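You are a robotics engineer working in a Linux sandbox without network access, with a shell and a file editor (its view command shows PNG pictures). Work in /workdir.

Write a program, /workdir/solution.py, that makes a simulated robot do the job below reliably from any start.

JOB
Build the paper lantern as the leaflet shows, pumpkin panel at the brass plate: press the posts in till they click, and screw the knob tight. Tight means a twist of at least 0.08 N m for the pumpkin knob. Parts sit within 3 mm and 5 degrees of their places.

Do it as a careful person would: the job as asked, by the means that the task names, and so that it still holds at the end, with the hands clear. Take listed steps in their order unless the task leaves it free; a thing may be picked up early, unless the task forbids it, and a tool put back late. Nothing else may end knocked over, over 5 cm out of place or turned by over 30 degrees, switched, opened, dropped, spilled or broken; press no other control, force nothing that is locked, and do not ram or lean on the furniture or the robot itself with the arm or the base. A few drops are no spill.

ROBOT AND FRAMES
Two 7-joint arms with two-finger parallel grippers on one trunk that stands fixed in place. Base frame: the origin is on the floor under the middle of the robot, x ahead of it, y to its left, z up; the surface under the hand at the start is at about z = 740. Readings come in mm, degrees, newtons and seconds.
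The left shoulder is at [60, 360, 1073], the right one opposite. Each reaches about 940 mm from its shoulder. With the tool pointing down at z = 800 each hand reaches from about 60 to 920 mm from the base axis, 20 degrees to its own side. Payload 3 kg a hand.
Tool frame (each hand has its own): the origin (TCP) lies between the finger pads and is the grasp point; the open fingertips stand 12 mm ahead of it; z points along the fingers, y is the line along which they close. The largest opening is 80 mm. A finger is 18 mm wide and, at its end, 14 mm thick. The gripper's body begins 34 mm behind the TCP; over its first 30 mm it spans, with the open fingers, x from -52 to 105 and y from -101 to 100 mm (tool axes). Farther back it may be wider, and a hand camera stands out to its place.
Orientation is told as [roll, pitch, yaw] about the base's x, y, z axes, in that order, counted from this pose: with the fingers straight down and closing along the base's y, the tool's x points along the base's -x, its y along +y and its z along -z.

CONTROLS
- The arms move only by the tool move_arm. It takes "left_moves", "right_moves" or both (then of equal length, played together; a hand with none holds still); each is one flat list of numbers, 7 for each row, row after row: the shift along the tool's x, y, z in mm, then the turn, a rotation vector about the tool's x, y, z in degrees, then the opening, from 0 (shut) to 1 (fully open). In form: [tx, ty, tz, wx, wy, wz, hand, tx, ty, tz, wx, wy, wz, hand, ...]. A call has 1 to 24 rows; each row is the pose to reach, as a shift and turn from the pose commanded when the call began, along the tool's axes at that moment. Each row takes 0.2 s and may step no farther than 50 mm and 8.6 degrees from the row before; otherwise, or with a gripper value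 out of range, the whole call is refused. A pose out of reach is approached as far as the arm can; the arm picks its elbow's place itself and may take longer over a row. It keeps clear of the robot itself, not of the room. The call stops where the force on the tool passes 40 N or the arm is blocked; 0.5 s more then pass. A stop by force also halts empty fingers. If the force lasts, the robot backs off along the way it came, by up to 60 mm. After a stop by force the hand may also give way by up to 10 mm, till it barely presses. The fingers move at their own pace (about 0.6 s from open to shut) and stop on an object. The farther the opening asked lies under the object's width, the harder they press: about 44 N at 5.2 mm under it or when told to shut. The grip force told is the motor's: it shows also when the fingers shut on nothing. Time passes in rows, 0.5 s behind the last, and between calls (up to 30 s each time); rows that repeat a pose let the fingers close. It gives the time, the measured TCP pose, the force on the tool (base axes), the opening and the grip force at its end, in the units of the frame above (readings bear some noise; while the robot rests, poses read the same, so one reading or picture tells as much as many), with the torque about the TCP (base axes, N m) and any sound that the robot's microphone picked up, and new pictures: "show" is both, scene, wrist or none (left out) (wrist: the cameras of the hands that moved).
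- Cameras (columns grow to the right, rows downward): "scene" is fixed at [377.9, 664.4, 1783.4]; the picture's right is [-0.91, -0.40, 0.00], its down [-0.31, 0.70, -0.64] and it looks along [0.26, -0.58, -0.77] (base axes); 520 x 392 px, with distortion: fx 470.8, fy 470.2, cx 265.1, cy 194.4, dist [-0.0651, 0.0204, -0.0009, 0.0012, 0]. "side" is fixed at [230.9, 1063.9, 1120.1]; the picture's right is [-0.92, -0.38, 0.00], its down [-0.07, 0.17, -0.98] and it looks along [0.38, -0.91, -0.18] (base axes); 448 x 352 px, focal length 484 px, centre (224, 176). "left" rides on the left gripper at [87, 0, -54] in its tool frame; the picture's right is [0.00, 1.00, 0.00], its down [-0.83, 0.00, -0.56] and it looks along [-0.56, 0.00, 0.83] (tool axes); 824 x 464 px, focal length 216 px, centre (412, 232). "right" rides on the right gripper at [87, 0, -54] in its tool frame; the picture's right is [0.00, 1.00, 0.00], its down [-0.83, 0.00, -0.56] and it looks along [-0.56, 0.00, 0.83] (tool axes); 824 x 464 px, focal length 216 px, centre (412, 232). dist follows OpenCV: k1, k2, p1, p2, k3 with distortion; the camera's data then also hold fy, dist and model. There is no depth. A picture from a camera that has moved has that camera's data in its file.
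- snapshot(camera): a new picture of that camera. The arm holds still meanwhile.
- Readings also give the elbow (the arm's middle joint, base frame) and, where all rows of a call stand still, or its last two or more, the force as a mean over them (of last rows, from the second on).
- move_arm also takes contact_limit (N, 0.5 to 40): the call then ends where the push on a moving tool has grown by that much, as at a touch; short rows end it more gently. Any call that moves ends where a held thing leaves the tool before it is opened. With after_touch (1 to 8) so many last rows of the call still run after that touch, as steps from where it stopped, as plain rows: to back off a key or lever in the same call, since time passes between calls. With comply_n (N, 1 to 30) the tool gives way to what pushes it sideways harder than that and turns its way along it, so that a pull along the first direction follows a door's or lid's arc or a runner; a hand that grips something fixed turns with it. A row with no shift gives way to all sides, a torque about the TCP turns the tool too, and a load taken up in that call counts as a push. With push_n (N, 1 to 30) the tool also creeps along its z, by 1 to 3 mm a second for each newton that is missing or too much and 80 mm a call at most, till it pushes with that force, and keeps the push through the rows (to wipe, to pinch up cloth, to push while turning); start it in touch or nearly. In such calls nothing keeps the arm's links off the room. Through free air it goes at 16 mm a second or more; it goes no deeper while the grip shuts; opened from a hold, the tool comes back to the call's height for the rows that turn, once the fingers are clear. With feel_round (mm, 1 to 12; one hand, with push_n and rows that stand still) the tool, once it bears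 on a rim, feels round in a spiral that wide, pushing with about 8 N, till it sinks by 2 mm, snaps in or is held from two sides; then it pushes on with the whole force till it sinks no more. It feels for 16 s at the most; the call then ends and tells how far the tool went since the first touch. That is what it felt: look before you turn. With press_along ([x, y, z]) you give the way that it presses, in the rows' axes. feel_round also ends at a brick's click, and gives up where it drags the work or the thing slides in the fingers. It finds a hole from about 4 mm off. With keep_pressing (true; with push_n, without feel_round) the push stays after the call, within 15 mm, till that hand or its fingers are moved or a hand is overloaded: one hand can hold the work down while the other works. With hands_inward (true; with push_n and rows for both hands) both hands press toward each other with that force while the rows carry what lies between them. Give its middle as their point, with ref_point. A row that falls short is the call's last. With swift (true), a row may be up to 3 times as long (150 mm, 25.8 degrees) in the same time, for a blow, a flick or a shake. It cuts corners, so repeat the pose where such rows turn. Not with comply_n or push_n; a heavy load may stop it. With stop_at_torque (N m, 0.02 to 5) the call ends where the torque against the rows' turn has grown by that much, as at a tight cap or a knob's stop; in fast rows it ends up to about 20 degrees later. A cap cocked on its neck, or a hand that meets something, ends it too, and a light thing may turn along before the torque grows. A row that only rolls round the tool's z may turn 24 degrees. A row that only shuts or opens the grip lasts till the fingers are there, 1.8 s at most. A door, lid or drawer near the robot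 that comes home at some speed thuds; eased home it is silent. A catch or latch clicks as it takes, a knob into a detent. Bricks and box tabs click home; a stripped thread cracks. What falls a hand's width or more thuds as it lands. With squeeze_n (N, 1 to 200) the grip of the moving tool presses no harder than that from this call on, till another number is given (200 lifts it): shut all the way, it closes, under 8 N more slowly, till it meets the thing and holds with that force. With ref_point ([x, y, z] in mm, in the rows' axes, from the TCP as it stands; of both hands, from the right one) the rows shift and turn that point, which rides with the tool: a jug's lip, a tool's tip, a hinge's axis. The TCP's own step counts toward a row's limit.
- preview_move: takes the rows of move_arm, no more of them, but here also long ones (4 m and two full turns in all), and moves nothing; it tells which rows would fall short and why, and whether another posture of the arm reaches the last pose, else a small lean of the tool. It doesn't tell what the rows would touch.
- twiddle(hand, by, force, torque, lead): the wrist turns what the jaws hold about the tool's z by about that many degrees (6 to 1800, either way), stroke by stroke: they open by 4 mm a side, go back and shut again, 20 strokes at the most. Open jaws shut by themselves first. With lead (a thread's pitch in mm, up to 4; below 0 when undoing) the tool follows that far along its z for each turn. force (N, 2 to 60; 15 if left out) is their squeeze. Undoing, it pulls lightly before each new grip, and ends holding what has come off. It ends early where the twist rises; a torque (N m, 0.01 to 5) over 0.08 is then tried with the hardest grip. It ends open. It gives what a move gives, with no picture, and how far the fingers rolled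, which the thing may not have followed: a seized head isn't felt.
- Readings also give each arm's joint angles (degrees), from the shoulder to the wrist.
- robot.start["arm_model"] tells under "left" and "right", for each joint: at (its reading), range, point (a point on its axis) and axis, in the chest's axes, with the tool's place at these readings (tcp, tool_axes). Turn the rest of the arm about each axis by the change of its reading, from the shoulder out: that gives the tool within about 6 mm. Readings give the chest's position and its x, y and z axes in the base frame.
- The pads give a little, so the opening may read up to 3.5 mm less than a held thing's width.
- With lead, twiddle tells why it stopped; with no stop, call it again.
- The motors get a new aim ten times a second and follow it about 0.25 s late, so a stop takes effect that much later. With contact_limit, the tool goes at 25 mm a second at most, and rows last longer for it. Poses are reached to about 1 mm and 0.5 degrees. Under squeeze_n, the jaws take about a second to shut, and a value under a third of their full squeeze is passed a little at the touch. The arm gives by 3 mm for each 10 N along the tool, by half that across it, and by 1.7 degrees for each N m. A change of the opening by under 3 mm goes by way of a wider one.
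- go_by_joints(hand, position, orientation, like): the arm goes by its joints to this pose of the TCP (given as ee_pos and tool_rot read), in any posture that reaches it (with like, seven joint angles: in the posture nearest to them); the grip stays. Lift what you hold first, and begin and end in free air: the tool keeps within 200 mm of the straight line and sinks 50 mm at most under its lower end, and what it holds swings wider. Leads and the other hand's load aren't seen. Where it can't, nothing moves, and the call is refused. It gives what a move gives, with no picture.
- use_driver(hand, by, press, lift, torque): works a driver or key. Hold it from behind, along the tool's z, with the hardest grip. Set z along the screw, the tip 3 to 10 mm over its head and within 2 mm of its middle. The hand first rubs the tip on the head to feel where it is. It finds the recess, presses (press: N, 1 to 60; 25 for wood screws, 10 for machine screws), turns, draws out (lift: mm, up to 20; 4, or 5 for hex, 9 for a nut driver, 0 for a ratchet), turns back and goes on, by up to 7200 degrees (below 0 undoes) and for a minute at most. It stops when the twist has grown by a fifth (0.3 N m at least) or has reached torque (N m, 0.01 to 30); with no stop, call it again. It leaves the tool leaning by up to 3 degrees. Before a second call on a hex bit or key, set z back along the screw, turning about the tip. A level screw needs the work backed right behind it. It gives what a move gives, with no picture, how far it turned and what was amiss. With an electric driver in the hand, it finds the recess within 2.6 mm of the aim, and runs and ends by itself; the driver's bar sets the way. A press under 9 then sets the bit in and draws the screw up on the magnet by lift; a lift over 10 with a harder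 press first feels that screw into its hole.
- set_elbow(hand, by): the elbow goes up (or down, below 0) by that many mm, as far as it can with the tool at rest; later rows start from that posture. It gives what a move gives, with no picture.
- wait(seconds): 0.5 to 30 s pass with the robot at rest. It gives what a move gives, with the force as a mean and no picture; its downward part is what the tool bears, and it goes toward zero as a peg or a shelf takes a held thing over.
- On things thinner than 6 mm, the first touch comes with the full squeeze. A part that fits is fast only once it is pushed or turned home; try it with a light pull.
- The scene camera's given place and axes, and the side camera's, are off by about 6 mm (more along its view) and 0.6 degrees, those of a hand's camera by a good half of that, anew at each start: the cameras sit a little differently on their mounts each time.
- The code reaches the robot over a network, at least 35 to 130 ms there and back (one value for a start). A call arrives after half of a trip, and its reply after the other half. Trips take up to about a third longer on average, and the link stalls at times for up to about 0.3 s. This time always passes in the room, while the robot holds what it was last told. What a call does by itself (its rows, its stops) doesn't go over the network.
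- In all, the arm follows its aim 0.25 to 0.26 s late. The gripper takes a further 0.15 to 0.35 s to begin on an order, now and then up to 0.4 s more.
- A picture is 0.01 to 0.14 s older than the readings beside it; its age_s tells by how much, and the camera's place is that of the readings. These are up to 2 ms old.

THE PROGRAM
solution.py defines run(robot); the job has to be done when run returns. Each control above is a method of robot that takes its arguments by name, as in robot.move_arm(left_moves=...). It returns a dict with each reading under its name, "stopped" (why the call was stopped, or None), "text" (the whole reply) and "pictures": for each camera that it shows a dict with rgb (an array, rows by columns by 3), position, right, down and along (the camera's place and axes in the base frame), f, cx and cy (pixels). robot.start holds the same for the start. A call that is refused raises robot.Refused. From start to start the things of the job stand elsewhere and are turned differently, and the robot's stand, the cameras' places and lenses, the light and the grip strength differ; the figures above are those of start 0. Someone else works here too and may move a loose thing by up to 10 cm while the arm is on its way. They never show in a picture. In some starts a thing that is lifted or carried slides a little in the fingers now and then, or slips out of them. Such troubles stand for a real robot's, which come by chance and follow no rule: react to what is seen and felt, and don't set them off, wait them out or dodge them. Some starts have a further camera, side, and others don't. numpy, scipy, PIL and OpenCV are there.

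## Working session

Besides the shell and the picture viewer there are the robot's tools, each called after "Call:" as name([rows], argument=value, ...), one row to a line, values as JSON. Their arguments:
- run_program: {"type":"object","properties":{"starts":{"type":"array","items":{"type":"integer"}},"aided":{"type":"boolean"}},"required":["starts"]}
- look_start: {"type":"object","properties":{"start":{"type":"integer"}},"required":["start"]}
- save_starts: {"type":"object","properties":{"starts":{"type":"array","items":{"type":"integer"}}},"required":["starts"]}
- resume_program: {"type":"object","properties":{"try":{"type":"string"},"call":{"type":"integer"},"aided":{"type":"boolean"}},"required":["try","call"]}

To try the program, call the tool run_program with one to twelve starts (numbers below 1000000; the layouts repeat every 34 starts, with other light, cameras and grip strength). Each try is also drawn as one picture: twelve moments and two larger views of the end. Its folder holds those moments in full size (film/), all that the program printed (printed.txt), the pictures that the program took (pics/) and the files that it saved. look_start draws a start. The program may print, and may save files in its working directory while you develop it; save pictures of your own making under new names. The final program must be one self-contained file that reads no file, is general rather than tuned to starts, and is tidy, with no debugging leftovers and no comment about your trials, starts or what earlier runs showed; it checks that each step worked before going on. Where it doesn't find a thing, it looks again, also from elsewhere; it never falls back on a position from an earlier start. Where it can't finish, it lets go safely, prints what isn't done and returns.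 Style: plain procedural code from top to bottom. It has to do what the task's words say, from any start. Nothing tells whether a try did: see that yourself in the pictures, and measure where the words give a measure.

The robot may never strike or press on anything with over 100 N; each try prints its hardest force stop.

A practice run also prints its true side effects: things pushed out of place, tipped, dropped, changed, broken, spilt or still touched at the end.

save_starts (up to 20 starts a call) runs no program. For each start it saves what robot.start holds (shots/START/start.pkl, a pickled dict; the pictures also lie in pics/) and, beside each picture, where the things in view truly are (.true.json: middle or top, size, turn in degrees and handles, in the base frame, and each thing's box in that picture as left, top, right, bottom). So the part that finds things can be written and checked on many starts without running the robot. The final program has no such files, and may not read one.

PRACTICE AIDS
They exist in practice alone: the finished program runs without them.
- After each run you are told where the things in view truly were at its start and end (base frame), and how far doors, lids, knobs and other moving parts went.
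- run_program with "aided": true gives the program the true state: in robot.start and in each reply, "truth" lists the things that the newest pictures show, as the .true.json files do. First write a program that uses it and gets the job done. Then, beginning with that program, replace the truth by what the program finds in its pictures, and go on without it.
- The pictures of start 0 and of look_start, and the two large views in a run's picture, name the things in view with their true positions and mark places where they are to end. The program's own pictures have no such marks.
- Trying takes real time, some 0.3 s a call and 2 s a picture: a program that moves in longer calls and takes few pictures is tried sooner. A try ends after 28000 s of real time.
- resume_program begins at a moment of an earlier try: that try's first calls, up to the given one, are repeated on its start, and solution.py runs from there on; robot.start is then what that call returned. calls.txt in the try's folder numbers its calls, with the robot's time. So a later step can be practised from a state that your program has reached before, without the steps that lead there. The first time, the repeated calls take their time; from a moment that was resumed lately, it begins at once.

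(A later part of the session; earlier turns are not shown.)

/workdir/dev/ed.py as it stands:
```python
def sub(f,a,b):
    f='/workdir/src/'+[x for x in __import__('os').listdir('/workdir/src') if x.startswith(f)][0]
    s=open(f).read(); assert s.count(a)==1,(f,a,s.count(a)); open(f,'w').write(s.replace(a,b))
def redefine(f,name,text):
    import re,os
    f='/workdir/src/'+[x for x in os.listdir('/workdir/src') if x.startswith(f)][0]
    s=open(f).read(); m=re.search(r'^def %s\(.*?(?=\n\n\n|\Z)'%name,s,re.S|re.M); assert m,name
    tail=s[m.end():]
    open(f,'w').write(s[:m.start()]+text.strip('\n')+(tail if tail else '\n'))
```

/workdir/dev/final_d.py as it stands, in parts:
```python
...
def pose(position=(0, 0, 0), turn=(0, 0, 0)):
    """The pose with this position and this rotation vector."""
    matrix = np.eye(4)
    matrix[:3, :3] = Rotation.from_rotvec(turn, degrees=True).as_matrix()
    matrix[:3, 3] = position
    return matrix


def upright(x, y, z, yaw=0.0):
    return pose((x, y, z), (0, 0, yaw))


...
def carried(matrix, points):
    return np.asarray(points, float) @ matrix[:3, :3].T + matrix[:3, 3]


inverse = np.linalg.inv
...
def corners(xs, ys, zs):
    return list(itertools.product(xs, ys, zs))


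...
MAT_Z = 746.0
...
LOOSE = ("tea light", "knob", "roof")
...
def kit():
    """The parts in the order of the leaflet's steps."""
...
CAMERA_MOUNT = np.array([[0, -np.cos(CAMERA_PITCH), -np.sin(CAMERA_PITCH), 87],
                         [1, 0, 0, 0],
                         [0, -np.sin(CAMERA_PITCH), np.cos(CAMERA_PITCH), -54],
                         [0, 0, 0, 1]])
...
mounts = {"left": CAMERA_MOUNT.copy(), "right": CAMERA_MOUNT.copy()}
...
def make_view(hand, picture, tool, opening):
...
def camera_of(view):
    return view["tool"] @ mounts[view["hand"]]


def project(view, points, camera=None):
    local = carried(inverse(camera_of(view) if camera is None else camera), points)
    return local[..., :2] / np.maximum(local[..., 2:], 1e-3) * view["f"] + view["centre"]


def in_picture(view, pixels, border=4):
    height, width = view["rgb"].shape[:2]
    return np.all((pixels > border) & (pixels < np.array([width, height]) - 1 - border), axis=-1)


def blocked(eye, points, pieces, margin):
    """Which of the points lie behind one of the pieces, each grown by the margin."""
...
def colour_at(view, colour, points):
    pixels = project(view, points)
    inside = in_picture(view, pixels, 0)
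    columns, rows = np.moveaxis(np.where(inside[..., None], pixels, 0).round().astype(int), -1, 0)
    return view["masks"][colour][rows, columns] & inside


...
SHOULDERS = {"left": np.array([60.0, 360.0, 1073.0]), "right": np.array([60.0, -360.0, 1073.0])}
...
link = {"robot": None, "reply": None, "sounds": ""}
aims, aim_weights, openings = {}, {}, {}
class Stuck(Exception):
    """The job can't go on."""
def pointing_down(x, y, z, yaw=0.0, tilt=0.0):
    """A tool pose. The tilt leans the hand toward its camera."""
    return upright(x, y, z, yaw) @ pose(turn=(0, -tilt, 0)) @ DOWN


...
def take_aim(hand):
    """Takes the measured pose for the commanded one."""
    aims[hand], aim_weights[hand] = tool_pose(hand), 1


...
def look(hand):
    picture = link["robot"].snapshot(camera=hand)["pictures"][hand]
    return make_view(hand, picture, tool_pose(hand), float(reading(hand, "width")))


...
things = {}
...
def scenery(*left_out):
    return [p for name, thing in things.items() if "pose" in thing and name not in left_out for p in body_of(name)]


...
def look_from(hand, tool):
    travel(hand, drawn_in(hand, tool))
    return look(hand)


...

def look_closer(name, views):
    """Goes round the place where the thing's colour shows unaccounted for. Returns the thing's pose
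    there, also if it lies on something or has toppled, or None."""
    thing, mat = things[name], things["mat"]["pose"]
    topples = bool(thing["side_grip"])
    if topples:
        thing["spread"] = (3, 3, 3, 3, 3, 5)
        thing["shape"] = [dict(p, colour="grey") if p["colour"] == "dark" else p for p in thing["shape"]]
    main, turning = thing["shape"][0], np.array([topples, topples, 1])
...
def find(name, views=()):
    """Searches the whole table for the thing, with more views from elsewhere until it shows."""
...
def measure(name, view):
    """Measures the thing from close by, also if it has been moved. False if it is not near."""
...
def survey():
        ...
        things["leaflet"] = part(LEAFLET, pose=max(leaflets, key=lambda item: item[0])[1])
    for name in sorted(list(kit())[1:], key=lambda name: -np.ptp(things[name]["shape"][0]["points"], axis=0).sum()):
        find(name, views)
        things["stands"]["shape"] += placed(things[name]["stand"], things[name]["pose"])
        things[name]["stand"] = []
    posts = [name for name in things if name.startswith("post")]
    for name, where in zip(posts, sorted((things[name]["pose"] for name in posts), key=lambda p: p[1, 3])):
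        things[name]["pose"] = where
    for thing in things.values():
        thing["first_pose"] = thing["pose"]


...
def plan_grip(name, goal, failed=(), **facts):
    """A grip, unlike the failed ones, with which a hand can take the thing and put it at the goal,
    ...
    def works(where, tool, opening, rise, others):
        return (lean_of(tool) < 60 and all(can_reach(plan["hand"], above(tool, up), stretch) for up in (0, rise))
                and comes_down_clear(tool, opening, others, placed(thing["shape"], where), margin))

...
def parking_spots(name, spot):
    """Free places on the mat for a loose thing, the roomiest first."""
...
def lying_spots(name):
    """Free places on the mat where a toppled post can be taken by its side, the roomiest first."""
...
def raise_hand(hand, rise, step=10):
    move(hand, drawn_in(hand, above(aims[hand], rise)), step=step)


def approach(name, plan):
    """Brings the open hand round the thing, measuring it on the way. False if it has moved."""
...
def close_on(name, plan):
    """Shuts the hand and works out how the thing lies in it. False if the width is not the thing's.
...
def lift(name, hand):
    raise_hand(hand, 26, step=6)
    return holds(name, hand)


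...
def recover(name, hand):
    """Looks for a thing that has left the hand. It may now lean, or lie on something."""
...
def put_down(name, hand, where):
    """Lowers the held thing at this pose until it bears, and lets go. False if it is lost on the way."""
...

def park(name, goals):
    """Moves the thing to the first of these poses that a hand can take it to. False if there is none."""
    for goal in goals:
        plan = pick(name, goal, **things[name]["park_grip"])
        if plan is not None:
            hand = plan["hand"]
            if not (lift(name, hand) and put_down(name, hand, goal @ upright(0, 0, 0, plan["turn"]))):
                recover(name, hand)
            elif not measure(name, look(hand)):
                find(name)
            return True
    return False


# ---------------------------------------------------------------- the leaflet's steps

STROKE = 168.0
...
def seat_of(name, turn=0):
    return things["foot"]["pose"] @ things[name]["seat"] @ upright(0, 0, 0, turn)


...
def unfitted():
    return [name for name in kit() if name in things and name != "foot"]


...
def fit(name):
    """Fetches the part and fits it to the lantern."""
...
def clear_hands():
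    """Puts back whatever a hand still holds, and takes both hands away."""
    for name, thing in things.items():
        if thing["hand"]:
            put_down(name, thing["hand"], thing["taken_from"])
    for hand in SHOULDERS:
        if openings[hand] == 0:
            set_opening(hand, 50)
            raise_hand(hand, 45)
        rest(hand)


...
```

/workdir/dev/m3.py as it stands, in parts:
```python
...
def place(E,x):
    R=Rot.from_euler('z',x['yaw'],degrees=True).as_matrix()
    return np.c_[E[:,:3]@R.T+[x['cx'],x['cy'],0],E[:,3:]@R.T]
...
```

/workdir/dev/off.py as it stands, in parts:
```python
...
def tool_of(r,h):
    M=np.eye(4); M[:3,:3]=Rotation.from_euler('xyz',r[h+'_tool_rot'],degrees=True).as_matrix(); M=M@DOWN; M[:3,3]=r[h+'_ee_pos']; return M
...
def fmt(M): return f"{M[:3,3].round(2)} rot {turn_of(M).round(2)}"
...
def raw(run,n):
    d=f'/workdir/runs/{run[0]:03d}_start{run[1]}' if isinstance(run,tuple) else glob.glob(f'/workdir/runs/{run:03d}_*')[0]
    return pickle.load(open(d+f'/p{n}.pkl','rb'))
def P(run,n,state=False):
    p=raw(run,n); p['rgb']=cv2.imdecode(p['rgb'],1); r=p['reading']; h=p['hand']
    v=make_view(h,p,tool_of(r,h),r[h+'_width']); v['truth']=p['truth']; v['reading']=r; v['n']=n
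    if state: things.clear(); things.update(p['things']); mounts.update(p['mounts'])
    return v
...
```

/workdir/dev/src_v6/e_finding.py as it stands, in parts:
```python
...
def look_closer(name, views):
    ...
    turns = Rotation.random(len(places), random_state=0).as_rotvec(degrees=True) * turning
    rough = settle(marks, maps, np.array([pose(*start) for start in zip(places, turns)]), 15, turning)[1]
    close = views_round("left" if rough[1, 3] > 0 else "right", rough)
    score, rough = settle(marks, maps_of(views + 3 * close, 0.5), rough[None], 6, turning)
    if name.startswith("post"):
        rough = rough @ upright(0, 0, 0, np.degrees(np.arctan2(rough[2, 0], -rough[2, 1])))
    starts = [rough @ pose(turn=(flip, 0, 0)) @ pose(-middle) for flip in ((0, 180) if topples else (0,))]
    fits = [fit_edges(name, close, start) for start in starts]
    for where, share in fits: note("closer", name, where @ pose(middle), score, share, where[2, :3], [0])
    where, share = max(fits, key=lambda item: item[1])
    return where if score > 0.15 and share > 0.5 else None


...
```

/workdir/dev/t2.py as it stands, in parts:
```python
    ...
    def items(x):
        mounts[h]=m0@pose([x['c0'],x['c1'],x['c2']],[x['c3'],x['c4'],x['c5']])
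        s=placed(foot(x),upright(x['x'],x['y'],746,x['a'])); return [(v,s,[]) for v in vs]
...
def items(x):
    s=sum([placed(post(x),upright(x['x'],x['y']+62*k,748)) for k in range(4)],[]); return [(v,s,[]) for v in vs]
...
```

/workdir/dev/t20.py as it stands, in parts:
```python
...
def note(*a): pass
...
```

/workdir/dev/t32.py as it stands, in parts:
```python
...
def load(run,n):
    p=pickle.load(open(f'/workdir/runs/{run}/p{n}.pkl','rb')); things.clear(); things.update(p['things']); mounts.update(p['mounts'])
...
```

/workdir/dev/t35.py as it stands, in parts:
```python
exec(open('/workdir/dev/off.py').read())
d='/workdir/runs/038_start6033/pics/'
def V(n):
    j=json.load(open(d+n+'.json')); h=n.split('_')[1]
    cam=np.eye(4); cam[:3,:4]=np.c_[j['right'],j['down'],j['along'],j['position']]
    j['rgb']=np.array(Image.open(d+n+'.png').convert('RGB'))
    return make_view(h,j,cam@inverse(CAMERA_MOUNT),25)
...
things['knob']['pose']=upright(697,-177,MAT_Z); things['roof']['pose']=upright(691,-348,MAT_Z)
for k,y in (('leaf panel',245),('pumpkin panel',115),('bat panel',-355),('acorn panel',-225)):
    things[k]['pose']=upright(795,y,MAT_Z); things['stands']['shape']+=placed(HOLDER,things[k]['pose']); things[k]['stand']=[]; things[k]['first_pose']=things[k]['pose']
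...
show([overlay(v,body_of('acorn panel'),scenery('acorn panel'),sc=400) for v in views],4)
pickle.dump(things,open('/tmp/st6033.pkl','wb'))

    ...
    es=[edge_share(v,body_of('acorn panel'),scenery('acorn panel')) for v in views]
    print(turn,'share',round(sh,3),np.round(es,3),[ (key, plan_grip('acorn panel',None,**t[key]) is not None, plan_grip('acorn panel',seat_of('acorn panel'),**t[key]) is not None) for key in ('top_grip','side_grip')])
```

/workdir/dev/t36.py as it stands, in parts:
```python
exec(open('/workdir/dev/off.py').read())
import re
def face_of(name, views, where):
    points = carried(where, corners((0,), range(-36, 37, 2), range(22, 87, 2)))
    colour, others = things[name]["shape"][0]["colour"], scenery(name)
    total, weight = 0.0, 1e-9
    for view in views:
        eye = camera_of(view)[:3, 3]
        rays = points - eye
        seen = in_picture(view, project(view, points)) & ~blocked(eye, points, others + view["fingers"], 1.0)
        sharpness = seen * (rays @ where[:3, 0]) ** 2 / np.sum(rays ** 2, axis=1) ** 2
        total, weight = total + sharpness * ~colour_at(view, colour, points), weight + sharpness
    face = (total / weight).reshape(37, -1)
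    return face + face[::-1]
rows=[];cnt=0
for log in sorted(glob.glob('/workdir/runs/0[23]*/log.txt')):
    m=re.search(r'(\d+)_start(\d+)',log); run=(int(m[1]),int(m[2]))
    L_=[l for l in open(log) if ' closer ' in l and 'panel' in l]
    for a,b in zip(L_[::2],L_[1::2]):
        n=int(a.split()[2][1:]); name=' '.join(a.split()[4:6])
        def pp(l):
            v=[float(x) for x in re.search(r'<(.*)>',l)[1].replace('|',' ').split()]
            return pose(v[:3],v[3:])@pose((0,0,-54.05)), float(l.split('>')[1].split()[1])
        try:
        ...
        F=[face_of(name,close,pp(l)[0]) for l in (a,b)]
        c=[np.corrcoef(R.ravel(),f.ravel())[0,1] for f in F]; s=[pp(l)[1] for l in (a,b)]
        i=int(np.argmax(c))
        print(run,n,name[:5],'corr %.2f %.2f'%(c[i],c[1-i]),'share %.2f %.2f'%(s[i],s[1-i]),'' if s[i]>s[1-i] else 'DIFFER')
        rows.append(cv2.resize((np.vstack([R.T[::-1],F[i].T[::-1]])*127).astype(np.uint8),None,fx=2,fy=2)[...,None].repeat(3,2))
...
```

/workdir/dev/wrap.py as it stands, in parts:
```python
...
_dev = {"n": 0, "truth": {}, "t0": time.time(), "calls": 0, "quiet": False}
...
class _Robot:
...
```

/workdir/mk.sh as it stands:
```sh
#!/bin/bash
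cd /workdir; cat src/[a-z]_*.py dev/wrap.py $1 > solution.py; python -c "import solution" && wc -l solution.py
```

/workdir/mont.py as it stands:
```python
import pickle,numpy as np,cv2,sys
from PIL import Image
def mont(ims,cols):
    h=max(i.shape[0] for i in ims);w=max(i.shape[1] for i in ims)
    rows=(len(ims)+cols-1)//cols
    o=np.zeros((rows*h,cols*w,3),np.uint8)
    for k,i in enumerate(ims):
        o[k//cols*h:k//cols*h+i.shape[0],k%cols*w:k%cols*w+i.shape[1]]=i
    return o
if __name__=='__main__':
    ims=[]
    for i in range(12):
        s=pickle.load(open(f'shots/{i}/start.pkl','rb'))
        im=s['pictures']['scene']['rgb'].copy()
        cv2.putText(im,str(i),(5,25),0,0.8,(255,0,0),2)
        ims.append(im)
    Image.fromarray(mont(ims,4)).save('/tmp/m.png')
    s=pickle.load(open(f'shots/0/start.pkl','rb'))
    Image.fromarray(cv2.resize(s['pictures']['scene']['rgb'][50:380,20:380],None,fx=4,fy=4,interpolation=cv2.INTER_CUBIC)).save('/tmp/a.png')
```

View /tmp/a.png

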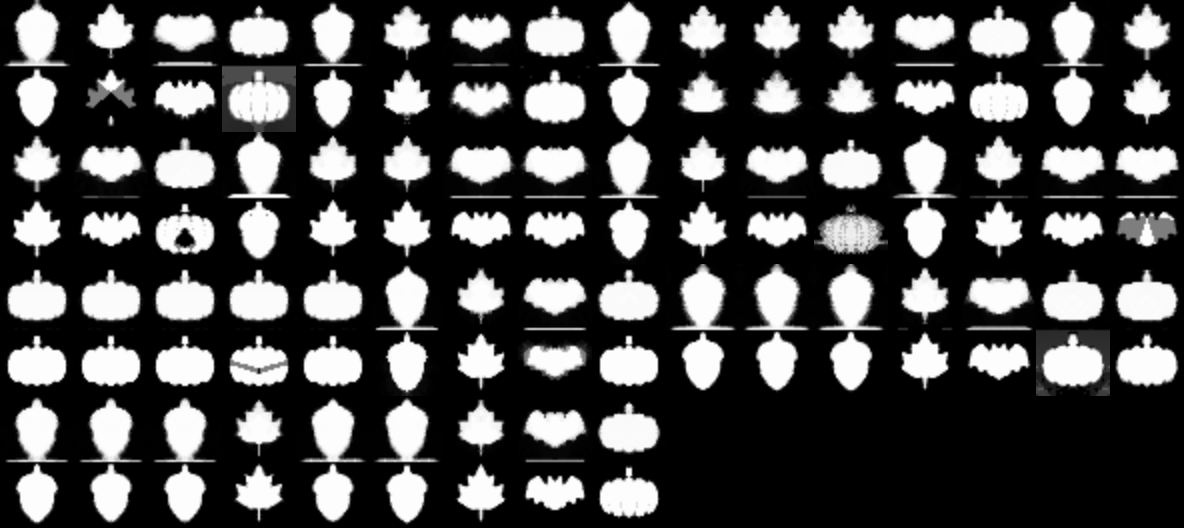

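```bash
cd /workdir && grep -n "plan acorn" runs/039_start6033/log.txt | head -3; cat > dev/t37.py <<'E'
exec(open('/workdir/dev/off.py').read())
import os,re
s=open('/workdir/dev/t36.py').read(); exec(s[s.index('def face_of'):s.index('rows=[]')])
n=int([l for l in open('/workdir/runs/039_start6033/log.txt') if 'plan acorn' in l][0].split()[2][1:])
P((39,6033),n+1,True)
R=face_of('acorn panel',[P((39,6033),i) for i in (1,2,3,8,9,10)],things['acorn panel']['pose'])
p=raw((39,6033),n+1); cam=np.eye(4); cam[:3,:4]=np.c_[p['right'],p['down'],p['along'],p['position']]
NOM={}
NOM['right']=NOM['left']=inverse(tool_of(p['reading'],p['hand']))@cam
print(fmt(inverse(CAMERA_MOUNT)@NOM['right']), list(things))
d='/workdir/runs/038_start6033/pics/'
def V(n):
    j=json.load(open(d+n+'.json')); h=n.split('_')[1]
    cam=np.eye(4); cam[:3,:4]=np.c_[j['right'],j['down'],j['along'],j['position']]
    j['rgb']=np.array(Image.open(d+n+'.png').convert('RGB'))
    return make_view(h,j,cam@inverse(NOM[h]),25 if h=='right' else 40)
names=sorted(f[:-4] for f in os.listdir(d) if f.endswith('.png'))
close=[V(n) for n in names[-4:]]; wide=[V(n) for n in names[-18:-4]]
things['foot']['pose']=upright(695,-36.5,MAT_Z); print(measure('foot',close[1]),fmt(things['foot']['pose']))
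t=things['acorn panel']; t.pop('pose'); t.update(spread=np.where(kit()['acorn panel']["spread"], (5, 5, 10, 5, 5, 5), 0))
views_round=lambda h,w:close
import copy
for k in range(4):
    w=look_closer('acorn panel',wide[k//2*2:] if k%2==0 else wide[:-1-k//2]); t['pose']=w
    print(fmt(w),'corr',[round(np.corrcoef(R.ravel(),face_of('acorn panel',close,w@pose((0,0,54))@pose(turn=(f,0,0))@pose((0,0,-54))).ravel())[0,1],2) for f in (0,180)])
    print([(key, plan_grip('acorn panel',None,**t[key]) is not None, plan_grip('acorn panel',seat_of('acorn panel'),**t[key]) is not None) for key in ('top_grip',)])
    t.pop('pose')
t['pose']=w; pickle.dump((things,mounts),open('/tmp/st6033.pkl','wb'))
E
python dev/t37.py
```

```text
186:280s c181 p49 plan acorn panel right -90 [ 794.88 -225.    840.      0.     -0.21  -89.78] 0 0 9.00 [ 0.  0. 94.] 0
[-1.37  0.61  0.16] rot [ 0.06  0.01 -0.  ] ['foot', 'acorn panel', 'leaf panel', 'bat panel', 'pumpkin panel', 'roof', 'knob', 'mat', 'stands', 'leaflet']
measure foot <693.5 -35.7 746.0|0.0 0.0 -0.5> 0.92 0.79
True [693.53 -35.68 746.  ] rot [ 0.    0.   -0.47]
closer acorn panel <744.7 -116.6 798.7|-5.8 -10.7 -39.9> 0.48 0.78 [ 0.2  -0.03  0.98] [0]
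closer acorn panel <744.5 -116.7 798.9|163.2 -60.1 16.2> 0.48 0.72 [ 0.2   0.02 -0.98] [0]
[ 752.15 -124.99  745.87] rot [ -5.82 -10.73 -39.95] corr [np.float64(0.89), np.float64(0.85)]
plan acorn panel right 90 [ 723.96 -128.22  855.9     3.96    7.35   49.6 ] -20 9.00 [ -0. -24. 112.]
plan acorn panel right 90 [ 731.72 -119.06  855.54    3.96    7.35   49.6 ] -3 0 4.00 [ -0. -12. 112.] -20
[('top_grip', True, True)]
closer acorn panel <744.7 -116.6 798.7|-5.8 -10.7 -39.9> 0.50 0.77 [ 0.21 -0.03  0.98] [0]
closer acorn panel <744.5 -116.7 798.9|163.2 -60.1 16.2> 0.50 0.72 [ 0.2   0.02 -0.98] [0]
[ 752.14 -125.01  745.87] rot [ -5.83 -10.73 -39.93] corr [np.float64(0.89), np.float64(0.85)]
plan acorn panel right 90 [ 723.97 -128.21  855.91    3.95    7.35   49.61] -20 9.00 [ -0. -24. 112.]
plan acorn panel right 90 [ 731.72 -119.06  855.54    3.95    7.35   49.61] -3 0 4.00 [ -0. -12. 112.] -20
[('top_grip', True, True)]
closer acorn panel <744.5 -116.7 798.9|58.5 158.8 -7.9> 0.52 0.71 [-0.2  -0.02 -0.98] [0]
closer acorn panel <744.7 -116.6 798.7|-13.7 7.4 139.2> 0.52 0.78 [-0.2   0.03  0.98] [0]
[ 752.15 -124.96  745.85] rot [-13.66   7.36 139.24] corr [np.float64(0.89), np.float64(0.85)]
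plan acorn panel right -90 [ 723.93 -128.22  855.87    4.      7.33   49.57] -20 9.00 [ -0.  24. 112.]
plan acorn panel right -90 [ 731.69 -119.07  855.51    4.      7.33   49.57] -3 0 4.00 [ -0.  12. 112.] -20
[('top_grip', True, True)]
closer acorn panel <744.5 -116.7 798.9|163.2 -60.1 16.2> 0.49 0.72 [ 0.2   0.02 -0.98] [0]
closer acorn panel <744.7 -116.6 798.7|-5.8 -10.7 -40.0> 0.49 0.78 [ 0.2  -0.03  0.98] [0]
[ 752.14 -125.    745.86] rot [ -5.82 -10.73 -39.95] corr [np.float64(0.89), np.float64(0.85)]
plan acorn panel right 90 [ 723.96 -128.22  855.9     3.97    7.35   49.59] -20 9.00 [ -0. -24. 112.]
plan acorn panel right 90 [ 731.72 -119.07  855.53    3.97    7.35   49.59] -3 0 4.00 [ -0. -12. 112.] -20
[('top_grip', True, True)]
```

```bash
cd /workdir && ls runs/038_start6033/pics | grep png | tail -28 | tr '\n' ' '; python - <<'E'
import sys,os; sys.path[:0]=['/workdir','/workdir/dev']
from mont import mont
from PIL import Image
import numpy as np
d='runs/038_start6033/pics/'
names=sorted(f for f in os.listdir(d) if f.endswith('.png'))
ims=[np.array(Image.open(d+n).convert('RGB'))[:, 200:620] for n in names[-21:-18]]
Image.fromarray(mont(ims,3)).save('/tmp/a.png')
E
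sed -n 165,200p runs/038_start6033/calls.txt | tr '\n' ';'; sed -n 186,200p runs/039_start6033/log.txt | cut -c1-150
```

```text
194_right.png 197_right.png 200_right.png 205_right.png 206_left.png 208_right.png 215_right.png 218_right.png 220_right.png 222_right.png 230_right.png 233_right.png 237_right.png 242_left.png 245_left.png 248_left.png 254_right.png 257_right.png 260_right.png 265_right.png 271_left.png 274_left.png 277_left.png 282_left.png 288_right.png 292_right.png 295_right.png 299_right.png 165 259.1 s move_arm;166 259.2 s snapshot;167 263.8 s move_arm;168 264.6 s move_arm;169 264.7 s snapshot;170 267.0 s move_arm;171 267.0 s snapshot;172 269.6 s move_arm;173 271.2 s move_arm;174 274.3 s move_arm;175 275.0 s move_arm;176 275.1 s snapshot;177 275.2 s snapshot;178 277.1 s move_arm;179 277.1 s snapshot;180 278.1 s move_arm;181 281.6 s move_arm;182 283.4 s move_arm;183 284.9 s move_arm;184 286.1 s move_arm;185 286.2 s snapshot;186 289.8 s move_arm;187 290.6 s move_arm;188 290.6 s snapshot;189 292.4 s move_arm;190 292.5 s snapshot;191 294.7 s move_arm;192 294.8 s snapshot;193 296.6 s move_arm;194 298.1 s move_arm;195 301.6 s move_arm;196 303.6 s move_arm;197 305.9 s move_arm;198 306.7 s move_arm;199 306.8 s snapshot;200 310.0 s move_arm;280s c181 p49 plan acorn panel right -90 [ 794.88 -225.    840.      0.     -0.21  -89.78] 0 0 9.00 [ 0.  0. 94.] 0
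284s c184 p50 measure acorn panel <795.2 -225.0 746.0|0.0 -0.0 -0.0> 1.00 0.49
286s c186 p51 measure acorn panel <795.1 -224.9 746.0|0.0 0.1 -0.1> 0.96 0.82
288s c188 p52 measure acorn panel <795.2 -224.9 746.0|0.0 0.2 0.0> 0.93 0.91
290s c189 p52 closed acorn panel 2.1 <0.4 -0.3 0.8|0.6 -0.0 0.2>
      TRUE p53 acorn lantern panel (695.0, 10.0, 966.0) 180.0 0
302s c195 p53 held acorn panel <-0.2 0.1 0.3|0.0 -0.1 0.0> 0.92
302s c195 p53 measure foot <696.0 -36.8 746.0|0.0 0.0 -0.1> 0.93 0.71
      TRUE p54 acorn lantern panel (696.0, 11.0, 934.0) 180.0 0
304s c197 p54 held acorn panel <-0.1 -0.0 0.1|0.0 -0.1 -0.0> 0.92
304s c197 p54 measure foot <696.3 -37.1 746.0|0.0 0.0 -0.0> 0.92 0.75
315s c201 p54 lowered acorn panel -0.34 <0.3 -0.2 0.3|-0.0 -0.1 0.1> [1.  0.2 0.9] [ 0.01 -0.03 -0.02] 
      TRUE p55 acorn lantern panel (697.0, 10.0, 816.0) 180.0 0
      TRUE p55 corner post (744.0, 10.0, 816.0) -90.0 0
320s c206 p55 measure foot <696.4 -37.0 746.0|0.0 0.0 -0.2> 0.89 0.70
```

View /tmp/a.png

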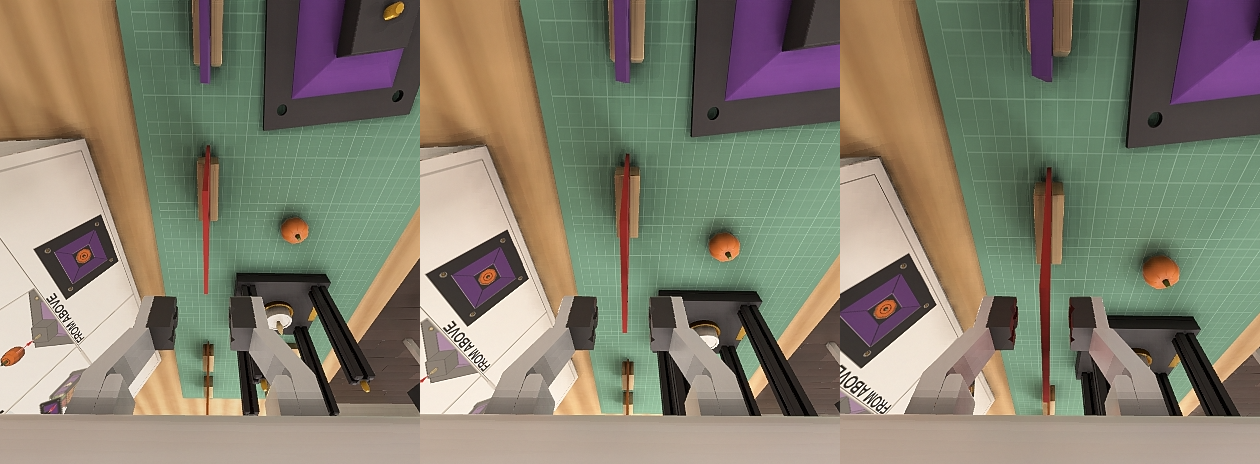

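```bash
cd /workdir && cat > /tmp/ed1.py <<'E'
import sys; sys.path.insert(0,'/workdir/dev')
from ed import *
sub('e_','''def look_closer(name, views):''','''def face_of(name, views, where):
    """The picture on a panel as the views show it, alike from both sides and scaled for comparing."""
    points = carried(where, corners((0,), range(-36, 37, 2), range(26, 83, 2)))
    colour, others = things[name]["shape"][0]["colour"], scenery(name)
    total, weight = 0.0, 1e-12
    for view in views:
        eye = camera_of(view)[:3, 3]
        seen = in_picture(view, project(view, points)) & ~blocked(eye, points, others + view["fingers"], 1.0)
        sharpness = seen * ((points - eye) @ where[:3, 0] / np.sum((points - eye) ** 2, axis=1)) ** 2
        total, weight = total + sharpness * ~colour_at(view, colour, points), weight + sharpness
    face = (total / weight).reshape(37, -1)
    face = (face + face[::-1] - 2 * face.mean()).ravel()
    return face / (np.linalg.norm(face) + 1e-9)


def likeness(name, views, where):
    """How well a panel at this pose shows the picture that it showed in its holder. This tells its top."""
    return things[name]["face"] @ face_of(name, views, where) if "face" in things[name] else 0.0


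def look_closer(name, views):''')
sub('e_','''where[2, :3], [0])
    where, share = max(fits, key=lambda item: item[1])''','''where[2, :3], likeness(name, close, where))
    where, share = max(fits, key=lambda item: item[1] + 2 * likeness(name, close, item[0]))''')
sub('e_','''    for thing in things.values():
        thing["first_pose"] = thing["pose"]''','''    for name, thing in things.items():
        thing["first_pose"] = thing["pose"]
        if name.endswith("panel"):
            thing["face"] = face_of(name, views, thing["pose"])''')
E
python /tmp/ed1.py && cat > dev/t38.py <<'E'
exec(open('/workdir/dev/off.py').read())
import zlib,base64
n=49
P((39,6033),n+1,True)
ref=[P((39,6033),i) for i in (1,2,3,8,9,10)]
for k in things:
    if k.endswith('panel'): things[k]['face']=face_of(k,ref,things[k]['pose'])
blob=base64.b85encode(zlib.compress(pickle.dumps({'things':things,'mounts':mounts}))).decode()
open('/workdir/dev/e19.py','w').write('\n_STATE = %r\n'%blob+'''

def run(robot):
    robot = _Robot(robot)
    link.update(robot=robot, reply=robot.start)
    for hand in SHOULDERS: take_aim(hand)
    openings.update(left=40, right=0)
    p = pickle.loads(__import__("zlib").decompress(__import__("base64").b85decode(_STATE)))
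    things.clear(); things.update(p["things"]); mounts.update(p["mounts"])
    things["foot"]["pose"] = upright(694.5, -36.5, MAT_Z, -0.4)
    try:
        recover("acorn panel", "right")
        fit("acorn panel")
        print("done")
    except Stuck as e: print("stuck", e)
    except Exception: traceback.print_exc(file=sys.stdout)
    clear_hands()
    print("; ".join(_dev.get("events", []))[:600])
''')
E
python dev/t38.py && ./mk.sh dev/e19.py
python - <<'E'
s=open('/workdir/dev/t36.py').read()
s=s[:s.index('def face_of')]+s[s.index('rows=[]'):]
s=s.replace("c=[np.corrcoef(R.ravel(),f.ravel())[0,1] for f in F]","c=[R@f for f in F]")
s=s[:s.index("        print(run,n,name[:5]")]+'''        rows.append((name[:4],c[i]-c[1-i],s[i]-s[1-i]))
for k in ('acor','leaf','bat ','pump'):
    r=np.array([x[1:] for x in rows if x[0]==k]); print(k,len(r),'likeness margin min/med',r[:,0].min().round(3),np.median(r[:,0]).round(3),'share margin min/med',r[:,1].min().round(3),np.median(r[:,1]).round(3))
'''
open('/workdir/dev/t39.py','w').write(s)
E
python dev/t39.py
```

```text
1539 solution.py
acor 16 likeness margin min/med 0.04 0.055 share margin min/med 0.04 0.055
leaf 15 likeness margin min/med 0.069 0.139 share margin min/med 0.0 0.05
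bat  12 likeness margin min/med 0.168 0.246 share margin min/med 0.0 0.04
pump 14 likeness margin min/med 0.239 0.297 share margin min/med 0.03 0.05
```

Call:
resume_program(try="038_start6033", call=195, aided=false)

```text
start 6033: the program ran to its end; ended at 488 s after 126 calls; force stops 0; side effects: none; picture: runs/040_start6033/film.png
truly, at the start (base frame, mm): battery tea light middle [550.0, -363.0, 762.0], turned -170.0 degrees; pumpkin lantern panel middle [795.0, 115.0, 800.0], turned -90.0 degrees; bat lantern panel middle [795.0, -355.0, 800.0], turned -90.0 degrees; leaf lantern panel middle [795.0, 245.0, 800.0], turned -90.0 degrees; acorn lantern panel middle [795.0, -225.0, 800.0], turned -90.0 degrees; lantern roof middle [691.0, -348.0, 771.0], turned 97.0 degrees; corner post middle [640.0, 285.0, 812.0], turned -90.0 degrees; corner post middle [640.0, 223.0, 812.0], turned -90.0 degrees; corner post middle [640.0, 161.0, 812.0], turned -90.0 degrees; corner post middle [640.0, 99.0, 812.0], turned -90.0 degrees; pumpkin knob middle [697.0, -177.0, 760.0], turned 104.0 degrees; lantern project board middle [710.0, -55.0, 754.0], turned -90.0 degrees; lantern foot middle [740.0, -55.0, 757.0], turned -90.0 degrees
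truly, at the end (base frame, mm): battery tea light middle [692.0, -37.0, 780.0], turned -173.0 degrees; pumpkin lantern panel middle [795.0, 115.0, 800.0], turned -90.0 degrees; bat lantern panel middle [795.0, -355.0, 800.0], turned -90.0 degrees; leaf lantern panel middle [795.0, 245.0, 800.0], turned -90.0 degrees; acorn lantern panel middle [694.0, 8.0, 816.0], turned -2.0 degrees; lantern roof middle [691.0, -348.0, 771.0], turned 97.0 degrees; corner post middle [647.0, 10.0, 816.0], turned -92.0 degrees; corner post middle [644.0, -84.0, 816.0], turned -92.0 degrees; corner post middle [741.0, 7.0, 816.0], turned -93.0 degrees; corner post middle [738.0, -87.0, 816.0], turned -92.0 degrees; pumpkin knob middle [697.0, -177.0, 760.0], turned 104.0 degrees
The acorn panel has slipped out of the fingers.
done
c0 p-1 LOST acorn panel; c78 p20 BLOCKED acorn panel; c85 p23 BLOCKED acorn panel; c92 p26 BLOCKED acorn panel; c99 p29 BLOCKED acorn panel
```

```bash
cd /workdir && cut -c1-190 runs/040_start6033/log.txt | head -90
```

```text
302s c0 p-1 LOST acorn panel
326s c21 p5 candidate acorn panel <733.1 -115.4 746.0|0.0 -4.3 -5.9> 0.26 [0.42 0.46]
352s c39 p9 reset right 7.03 <429.7 -340.1 1059.9|-0.2 -179.7 -0.0> [0.30 -30.80 2.60 150.60 1.50 60.50 1.90]
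368s c52 p13 candidate acorn panel <730.0 -115.5 746.0|0.0 2.2 -2.4> 0.27 [0.50 0.51]
368s c52 p13 candidate acorn panel <741.1 -101.2 746.0|0.0 3.4 -2.5> 0.15 [0.53 0.64]
368s c52 p13 candidate acorn panel <745.9 -69.2 746.0|0.0 -2.0 1.6> 0.15 [0.13 0.19]
368s c52 p13 candidate acorn panel <730.6 -109.4 746.0|0.0 -2.4 -5.0> 0.22 [0.41 0.44]
368s c52 p13 candidate acorn panel <755.8 -46.6 746.0|0.0 -0.1 -0.1> 0.19 [0.20 0.37]
379s c55 p13 reset left 2.41 <429.6 340.3 1060.1|0.0 180.0 -0.2> [1.30 -31.00 1.60 150.80 1.00 60.20 2.20]
      >> right hand out of reach, approached as far as the arm can: row 1
393s c66 p16 elbow right 40.69 [ 335.2 -312.7 1243.1]
394s c68 p17 closer acorn panel <746.3 -116.8 799.1|-14.1 5.4 139.1> 0.48 0.93 [-0.2   0.    0.98] 0.94
394s c68 p17 closer acorn panel <746.2 -116.7 799.6|58.2 158.6 -6.2> 0.48 0.89 [-0.2  -0.   -0.98] 0.87
394s c68 p17 plan acorn panel left 90 [ 727.27 -126.73  838.31  -19.72    1.93 -131.99] 0 0 2.00 [ 0. 20. 94.] 0
408s c71 p17 reset right 5.78 <430.5 -339.7 1060.0|-0.2 179.8 0.0> [1.00 -31.00 2.10 150.80 1.20 60.00 2.00]
413s c74 p18 measure acorn panel <754.5 -123.9 745.9|-13.9 5.1 139.0> 0.99 0.24
415s c76 p19 measure acorn panel <754.4 -123.6 745.8|-13.8 5.0 138.9> 1.00 0.36
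418s c78 p20 measure acorn panel <754.6 -124.2 745.4|-14.1 4.6 139.0> 0.84 0.26
418s c78 p20 BLOCKED acorn panel
420s c79 p20 plan acorn panel left 90 [ 727.04 -127.92  837.41  -19.12    1.72 -132.03] 0 0 2.00 [ 0. 20. 94.] 0
421s c81 p21 measure acorn panel <754.3 -123.9 745.8|-13.8 5.0 138.9> 0.99 0.62
424s c83 p22 measure acorn panel <754.5 -123.8 746.2|-13.7 5.2 139.0> 1.00 0.19
426s c85 p23 measure acorn panel <754.5 -123.7 745.9|-13.8 5.1 138.9> 1.00 0.55
426s c85 p23 BLOCKED acorn panel
428s c86 p23 plan acorn panel left 90 [ 727.4  -126.93  838.06  -19.41    2.02 -132.08] 0 0 2.00 [ 0. 20. 94.] 0
430s c88 p24 measure acorn panel <754.9 -123.9 745.9|-14.1 4.5 139.1> 0.99 0.21
433s c90 p25 measure acorn panel <754.7 -123.8 745.9|-14.0 4.8 138.9> 0.99 0.31
435s c92 p26 measure acorn panel <754.4 -124.0 745.2|-13.9 4.8 138.9> 0.91 0.25
435s c92 p26 BLOCKED acorn panel
437s c93 p26 plan acorn panel left 90 [ 727.11 -127.46  837.31  -19.28    1.89 -132.09] 0 0 2.00 [ 0. 20. 94.] 0
440s c95 p27 measure acorn panel <754.8 -123.8 745.8|-14.2 4.4 139.1> 0.99 0.24
442s c97 p28 measure acorn panel <754.6 -123.9 746.1|-14.0 4.7 139.0> 0.99 0.33
444s c99 p29 measure acorn panel <754.7 -124.1 745.6|-13.7 5.1 138.8> 0.98 0.20
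444s c99 p29 BLOCKED acorn panel
446s c100 p29 plan acorn panel left 90 [ 727.7  -127.22  837.77  -19.43    2.17 -132.25] 0 0 2.00 [ 0. 20. 94.] 0
449s c102 p30 measure acorn panel <754.5 -124.1 745.5|-14.0 4.5 139.0> 0.99 0.26
451s c104 p31 measure acorn panel <754.6 -123.9 745.9|-13.9 5.0 138.9> 1.00 0.31
454s c106 p32 measure acorn panel <754.6 -124.0 746.1|-14.0 4.8 138.8> 0.95 0.35
456s c107 p32 closed acorn panel 2.6 <-0.3 -0.1 0.4|0.1 0.1 0.1>
464s c112 p33 held acorn panel <-0.1 0.2 -0.5|0.1 0.0 -0.1> 0.95
464s c112 p33 measure foot <692.8 -38.3 746.0|0.0 0.0 -2.1> 0.93 0.85
465s c114 p34 held acorn panel <-0.0 0.1 -0.0|0.0 0.0 -0.0> 0.96
465s c114 p34 measure foot <692.7 -38.3 746.0|0.0 0.0 -2.1> 0.89 0.85
476s c118 p34 lowered acorn panel 0.07 <0.4 -0.2 -0.1|0.1 0.2 0.0> [ 0.6  0.7 -0.1] [ 0.03  0.06 -0.02] 
482s c123 p35 measure foot <692.4 -38.1 746.0|0.0 0.0 -1.9> 0.87 0.75
482s c123 p35 sits acorn panel <0.4 -0.0 -0.2|-0.0 0.0 -0.1> 0.92
488s c126 p35 reset left 4.41 <430.0 339.7 1060.2|-0.0 179.8 0.2> [1.70 -31.10 1.40 150.90 0.70 60.00 2.50]
```

```bash
cd /workdir && python - <<'E'
import glob,re
for log in sorted(glob.glob('runs/0[23]*/log.txt')):
    if int(log[5:8])<24: continue
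    seq=[]
    for l in open(log):
        w=l.split()
        if len(w)<4: continue
        if w[3]=='plan':
            seq.append(re.sub(r'\[.*?\]','',' '.join(w[4:]),count=1))
        elif w[3] in('BLOCKED','MOVED','MISSED','EMPTY','UNSEEN') : seq.append(w[3])
        elif w[3]=='closed':
            n=sum(1 for s in seq if not s.isupper())
            if n>=3: print(log[5:-8],w[0],[s[:46] for s in seq][:12])
            seq=[]
E
grep -n "note(\"[A-Z]" src/*.py | cut -c1-110; grep -n "def pick" -A14 src/g_job.py; grep -n "def make_room" -A32 src/g_job.py
```

```text
025_start27 881s ['leaf panel left 90  0 0 9.00 [ -0. -27. 15.]', 'leaf panel left 90  0 0 9.00 [ -0. -27. 15.]', 'leaf panel left 90  0 0 4.00 [ -0. -27. 60.]']
026_start10 787s ['leaf panel left 90  -7 0 2.00 [ -0. -32. 112.]', 'bat panel right -90  0 0 9.00 [ 0. 0. 94.] 0', 'MOVED', 'bat panel right -90  0 0 9.00 [ 0. 0. 94.] 0', 'bat panel right 90  0 0 9.00 [ 0. 0. 94.] 0']
026_start10 1113s ['bat panel left -90  0 0 9.00 [ 0. 0. 94.] 0', 'bat panel left -90  0 0 9.00 [ 0. 0. 94.] 0', 'bat panel left -90  0 0 9.00 [ 0. -10. 94.] 0', 'bat panel left -90  0 0 9.00 [-0. 10. 94.] 0', 'bat panel left -90  0 0 9.00 [-0. 20. 94.] 0', 'bat panel left -90  0 0 9.00 [ 0. -20. 100.] 0', 'bat panel left -90  0 0 9.00 [ 0. 0. 94.] 0', 'pumpkin panel left -90  0 0 9.00 [ 0. 0. 94.] ']
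026_start28 1136s ['pumpkin panel left -90  -10 0 4.00 [ -0. 24. 1', 'MOVED', 'pumpkin panel left -90  -10 0 2.00 [ -0. 12. 1', 'BLOCKED', 'pumpkin panel left -90  -10 0 2.00 [ -0. 32. 1']
026_start29 748s ['bat panel left -90  0 0 9.00 [ 0. 0. 94.] 0', 'MOVED', 'bat panel left -90  0 0 9.00 [ 0. 0. 94.] 0', 'MOVED', 'bat panel left -90  0 0 9.00 [ 0. -10. 94.] 0', 'bat panel left -90  0 0 9.00 [-0. 10. 94.] 0', 'bat panel left -90  0 0 9.00 [-0. 20. 94.] 0']
027_start10 516s ['acorn panel right -90  -45 9.00 [ 0. -24. 112.', 'acorn panel right 90  74 4.00 [ -0. -45. 45.]', 'BLOCKED', 'acorn panel right 90  74 4.00 [ -0. -45. 45.]', 'acorn panel right -90  -68 9.00 [ 0. -32. 112.', 'BLOCKED', 'leaf panel left 90  0 9.00 [ 0. 0. 94.]']
027_start11 510s ['acorn panel right -90  -45 9.00 [ -0. 12. 112.', 'acorn panel right -90  -45 9.00 [ -0. 12. 112.', 'acorn panel right 90  -68 9.00 [ 0. 0. 112.]', 'acorn panel right -90  -68 9.00 [ 0. 0. 112.]', 'BLOCKED', 'leaf panel left 90  0 9.00 [ 0. 0. 94.]', 'leaf panel left 90  0 9.00 [ 0. 0. 94.]']
028_start2049 333s ['tea light right 0  0 0 9.00 [ 0. 0. 19.5] 0', 'MOVED', 'tea light right 75  0 -75 9.00 [ 0. 0. 19.5] 0', 'MOVED', 'tea light left 255  -8 -255 9.00 [ 0. 0. 19.5]', 'MOVED', 'tea light right 105  0 -105 9.00 [ 0. 0. 19.5]']
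035_start5059 368s ['post 1 left 90  0 9.00 [-0. -7. 90.]', 'post 1 left -90  0 9.00 [-0. 7. 45.]', 'post 1 left 90  0 -180 9.00 [-0. -7. 90.] 0']
036_start2071 479s ['post 2 left -90  0 4.00 [ 0. -7. 60.]', 'post 2 right -90  0 9.00 [-0. 7. 60.]', 'post 2 right -90  0 9.00 [-0. 7. 45.]', 'post 2 right -90  0 9.00 [-0. 7. 30.]', 'post 2 right -90  0 4.00 [-0. 7. 15.]', 'post 2 right -90  0 9.00 [-0. 7. 45.]', 'post 2 right -90  0 180 4.00 [ 0. -7. 60.] 0']
036_start2072 380s ['post 3 left -90  0 9.00 [ -0. 7. 100.]', 'post 3 left -90  0 9.00 [-0. 7. 45.]', 'post 3 left -90  0 0 9.00 [ -0. 7. 100.] 0']
036_start2075 472s ['post 1 left 90  0 9.00 [ 0. 7. 110.]', 'post 1 left -90  0 4.00 [-0. 7. 15.]', 'post 1 left -90  0 4.00 [-0. 7. 15.]', 'post 1 left -90  0 9.00 [-0. 7. 30.]', 'post 1 right -90  0 4.00 [-0. 7. 45.]', 'post 1 left 90  0 0 9.00 [ 0. 7. 110.] 0']
036_start2076 271s ['post 1 right -90  0 4.00 [ 0. -7. 45.]', 'post 1 left -90  0 9.00 [-0. 7. 45.]', 'post 1 right -90  0 180 4.00 [ 0. -7. 45.] 0']
037_start2073 284s ['post 1 right 90  0 9.00 [ 0. 7. 60.]', 'post 1 right -90  0 9.00 [-0. 7. 45.]', 'post 1 right 90  0 0 9.00 [ 0. 7. 60.] 0']
037_start2074 268s ['post 1 left 90  0 4.00 [-0. -7. 30.]', 'post 1 right -90  0 9.00 [-0. 7. 15.]', 'post 1 right -90  0 180 4.00 [ 0. -7. 30.] 0']
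037_start2077 658s ['post 2 left 90  0 9.00 [-0. -7. 60.]', 'post 2 right -90  0 2.00 [-0. 7. 15.]', 'post 2 right -90  0 9.00 [-0. 7. 15.]', 'post 2 right -90  0 4.00 [-0. 7. 60.]', 'post 2 right -90  0 4.00 [-0. 7. 60.]', 'post 2 right -90  0 9.00 [-0. 7. 30.]', 'post 2 left -90  0 4.00 [-0. 7. 15.]', 'post 2 right -90  0 4.00 [-0. 7. 60.]', 'post 2 right -90  0 9.00 [-0. 7. 45.]', 'post 2 right -90  0 180 9.00 [ 0. -7. 90.] 0', 'post 2 right -90  0 180 9.00 [ 0. -7. 75.] 0']
037_start2078 272s ['post 1 left 90  0 9.00 [ 0. 7. 30.]', 'post 1 left -90  0 9.00 [-0. 7. 45.]', 'post 1 right 90  0 0 9.00 [ 0. 7. 30.] 0']
src/g_job.py:23:            note("GONE", name)
src/g_job.py:29:            note("MOVED" if moved else "BLOCKED", name)
src/g_job.py:47:        note("SCOOPED", plan["scoop"], reading(hand, "width"))
src/g_job.py:51:        note("WIDTH", name)
src/g_job.py:113:            note("SLID", name, inverse(tool) @ slid)
src/g_job.py:125:    note("LOST", name)
src/g_job.py:142:    note("OFFER", name, tool_pose(giver), reading(giver, "joint angles"), reading(giver, "elb
src/g_job.py:151:    note("TAKEN", name, reading(OTHER[giver], "ft_force"), reading(OTHER[giver], "joint angle
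src/g_job.py:175:            note("PARK", name, hand, things[name]["pose"], goal)
src/g_job.py:237:            note("GONE", "foot")
src/g_job.py:270:        note("NOSNAP")
src/g_job.py:292:        note("MISS", name, round(above_seat(name, hand)))
src/g_job.py:358:        note("UNSEEN", name)
src/g_job.py:380:    note("DEFER", name, later[0])
67:def pick(name, goal, **facts):
68-    """Takes the thing with a grip that suits the goal. Returns the plan, or None if there is no such grip."""
69-    tried = []
70-    for _ in range(7):
71-        plan = plan_grip(name, goal, tried[1:], **facts) or plan_grip(name, goal, **facts)
72-        if plan is None:
73-            return None
74-        if approach(name, plan) and close_on(name, plan):
75-            return plan
76-        tried.append(plan)
77-        raise_hand(plan["hand"], 45)
78-    raise Stuck(f"the {name} can't be gripped")
79-
80-
81-def lift(name, hand):
370:def make_room(name):
371-    """Moves a part that no grip suits to a better place. If a post can't be moved either, the next
372-    post, which may be what is in the way, is fitted in its stead."""
373-    if name in LOOSE and park(name, parking_spots(name, things["foot"]["pose"])):
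374-        return
375-    if name.startswith("post") and park(name, lying_spots(name)):
376-        return
377-    later = [other for other in unfitted() if other.startswith("post") and other > name]
378-    if not later:
379-        raise Stuck(f"no hand can take the {name} as it lies")
380-    note("DEFER", name, later[0])
381-    things[name]["seat"], things[later[0]]["seat"] = things[later[0]]["seat"], things[name]["seat"]
382-    fit(later[0])
383-
384-
385-def fit(name):
386-    """Fetches the part and fits it to the lantern."""
387-    thing = things[name]
388-    for _ in range(9):
389-        plan = pick(name, seat_of(name))
390-        if plan is None and name not in LOOSE:
391-            plan = pick(name, seat_of(name), **thing["top_grip"]) or hand_over(name)
392-        if plan is None:
393-            make_room(name)
394-            continue
395-        hand, link["sounds"] = plan["hand"], ""
396-        if name == "knob":
397-            plan["turn"] = wrist_middle(hand, seat_of(name)) + STROKE / 2 - yaw_of(seat_of(name) @ plan["grip"] @ DOWN)
398-        if not (lift(name, hand) and bring_home(name, plan) and (name != "knob" or screw_tight(hand))):
399-            recover(name, hand)
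400-            continue
401-        let_go(name, hand)
402-        if sits(name, hand):
```

```bash
cd /workdir && cat > /tmp/ed2.py <<'E'
import sys; sys.path.insert(0,'/workdir/dev')
from ed import *
redefine('g_','pick','''
def pick(name, goal, **facts):
    """Takes the thing with a grip that suits the goal. Returns the plan, or None if no such grip works."""
    tried = []
    for _ in range(7):
        plan = plan_grip(name, goal, tried[1:], **facts)
        if plan is None:
            break
        if approach(name, plan) and close_on(name, plan):
            return plan
        tried.append(plan)
        raise_hand(plan["hand"], 45)
    return None
''')
redefine('g_','park','''
def park(name, goals):
    """Moves the thing to the first of these poses that a hand can take it to. False if it stays where it is."""
    grip = things[name]["park_grip"]
    goal = next((goal for goal in goals if plan_grip(name, goal, **grip)), None)
    plan = None if goal is None else pick(name, goal, **grip)
    if plan is None:
        return False
    hand = plan["hand"]
    note("PARK", name, hand, things[name]["pose"], goal)
    if not (lift(name, hand) and put_down(name, hand, goal @ upright(0, 0, 0, plan["turn"]))):
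        recover(name, hand)
    elif not measure(name, look(hand)):
        find(name)
    return True
''')
redefine('g_','make_room','''
def make_room(name):
    """Moves a part that no grip suits to a better place. If a post can't be moved either, the next
    post, which may be what is in the way, is fitted in its stead. False if neither can be done."""
    if name in LOOSE and park(name, parking_spots(name, things["foot"]["pose"])):
        return True
    if name.startswith("post") and park(name, lying_spots(name)):
        return True
    later = [other for other in unfitted() if other.startswith("post") and other > name]
    if later:
        note("DEFER", name, later[0])
        things[name]["seat"], things[later[0]]["seat"] = things[later[0]]["seat"], things[name]["seat"]
        fit(later[0])
    return bool(later)


def look_again(name):
    """Measures the lantern and the part anew."""
    note("AGAIN", name)
    if not measure("foot", look_from("right", pointing_down(*things["foot"]["pose"][:2, 3], MAT_Z + 240))):
        find("foot")
    find(name)
''')
sub('g_','''    thing = things[name]
    for _ in range(9):
        plan = pick(name, seat_of(name))''','''    thing, dead_ends = things[name], 0
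    for _ in range(9):
        plan = pick(name, seat_of(name))''')
sub('g_','''            make_room(name)
            continue''','''            if not make_room(name):
                dead_ends += 1
                if dead_ends == 3:
                    raise Stuck(f"no hand can take the {name} as it lies")
                look_again(name)
            continue''')
E
python /tmp/ed2.py && python - <<'E'
s=open('/workdir/dev/e19.py').read()
# start from the upside-down reading, so that the second look is exercised too
s=s.replace('''        fit("acorn panel")''','''        t = things["acorn panel"]; t["pose"] = t["pose"] @ pose((0, 0, 108.1), (180, 0, 0))
        fit("acorn panel")''')
open('/workdir/dev/e20.py','w').write(s)
E
./mk.sh dev/e20.py
```

```text
1553 solution.py
```

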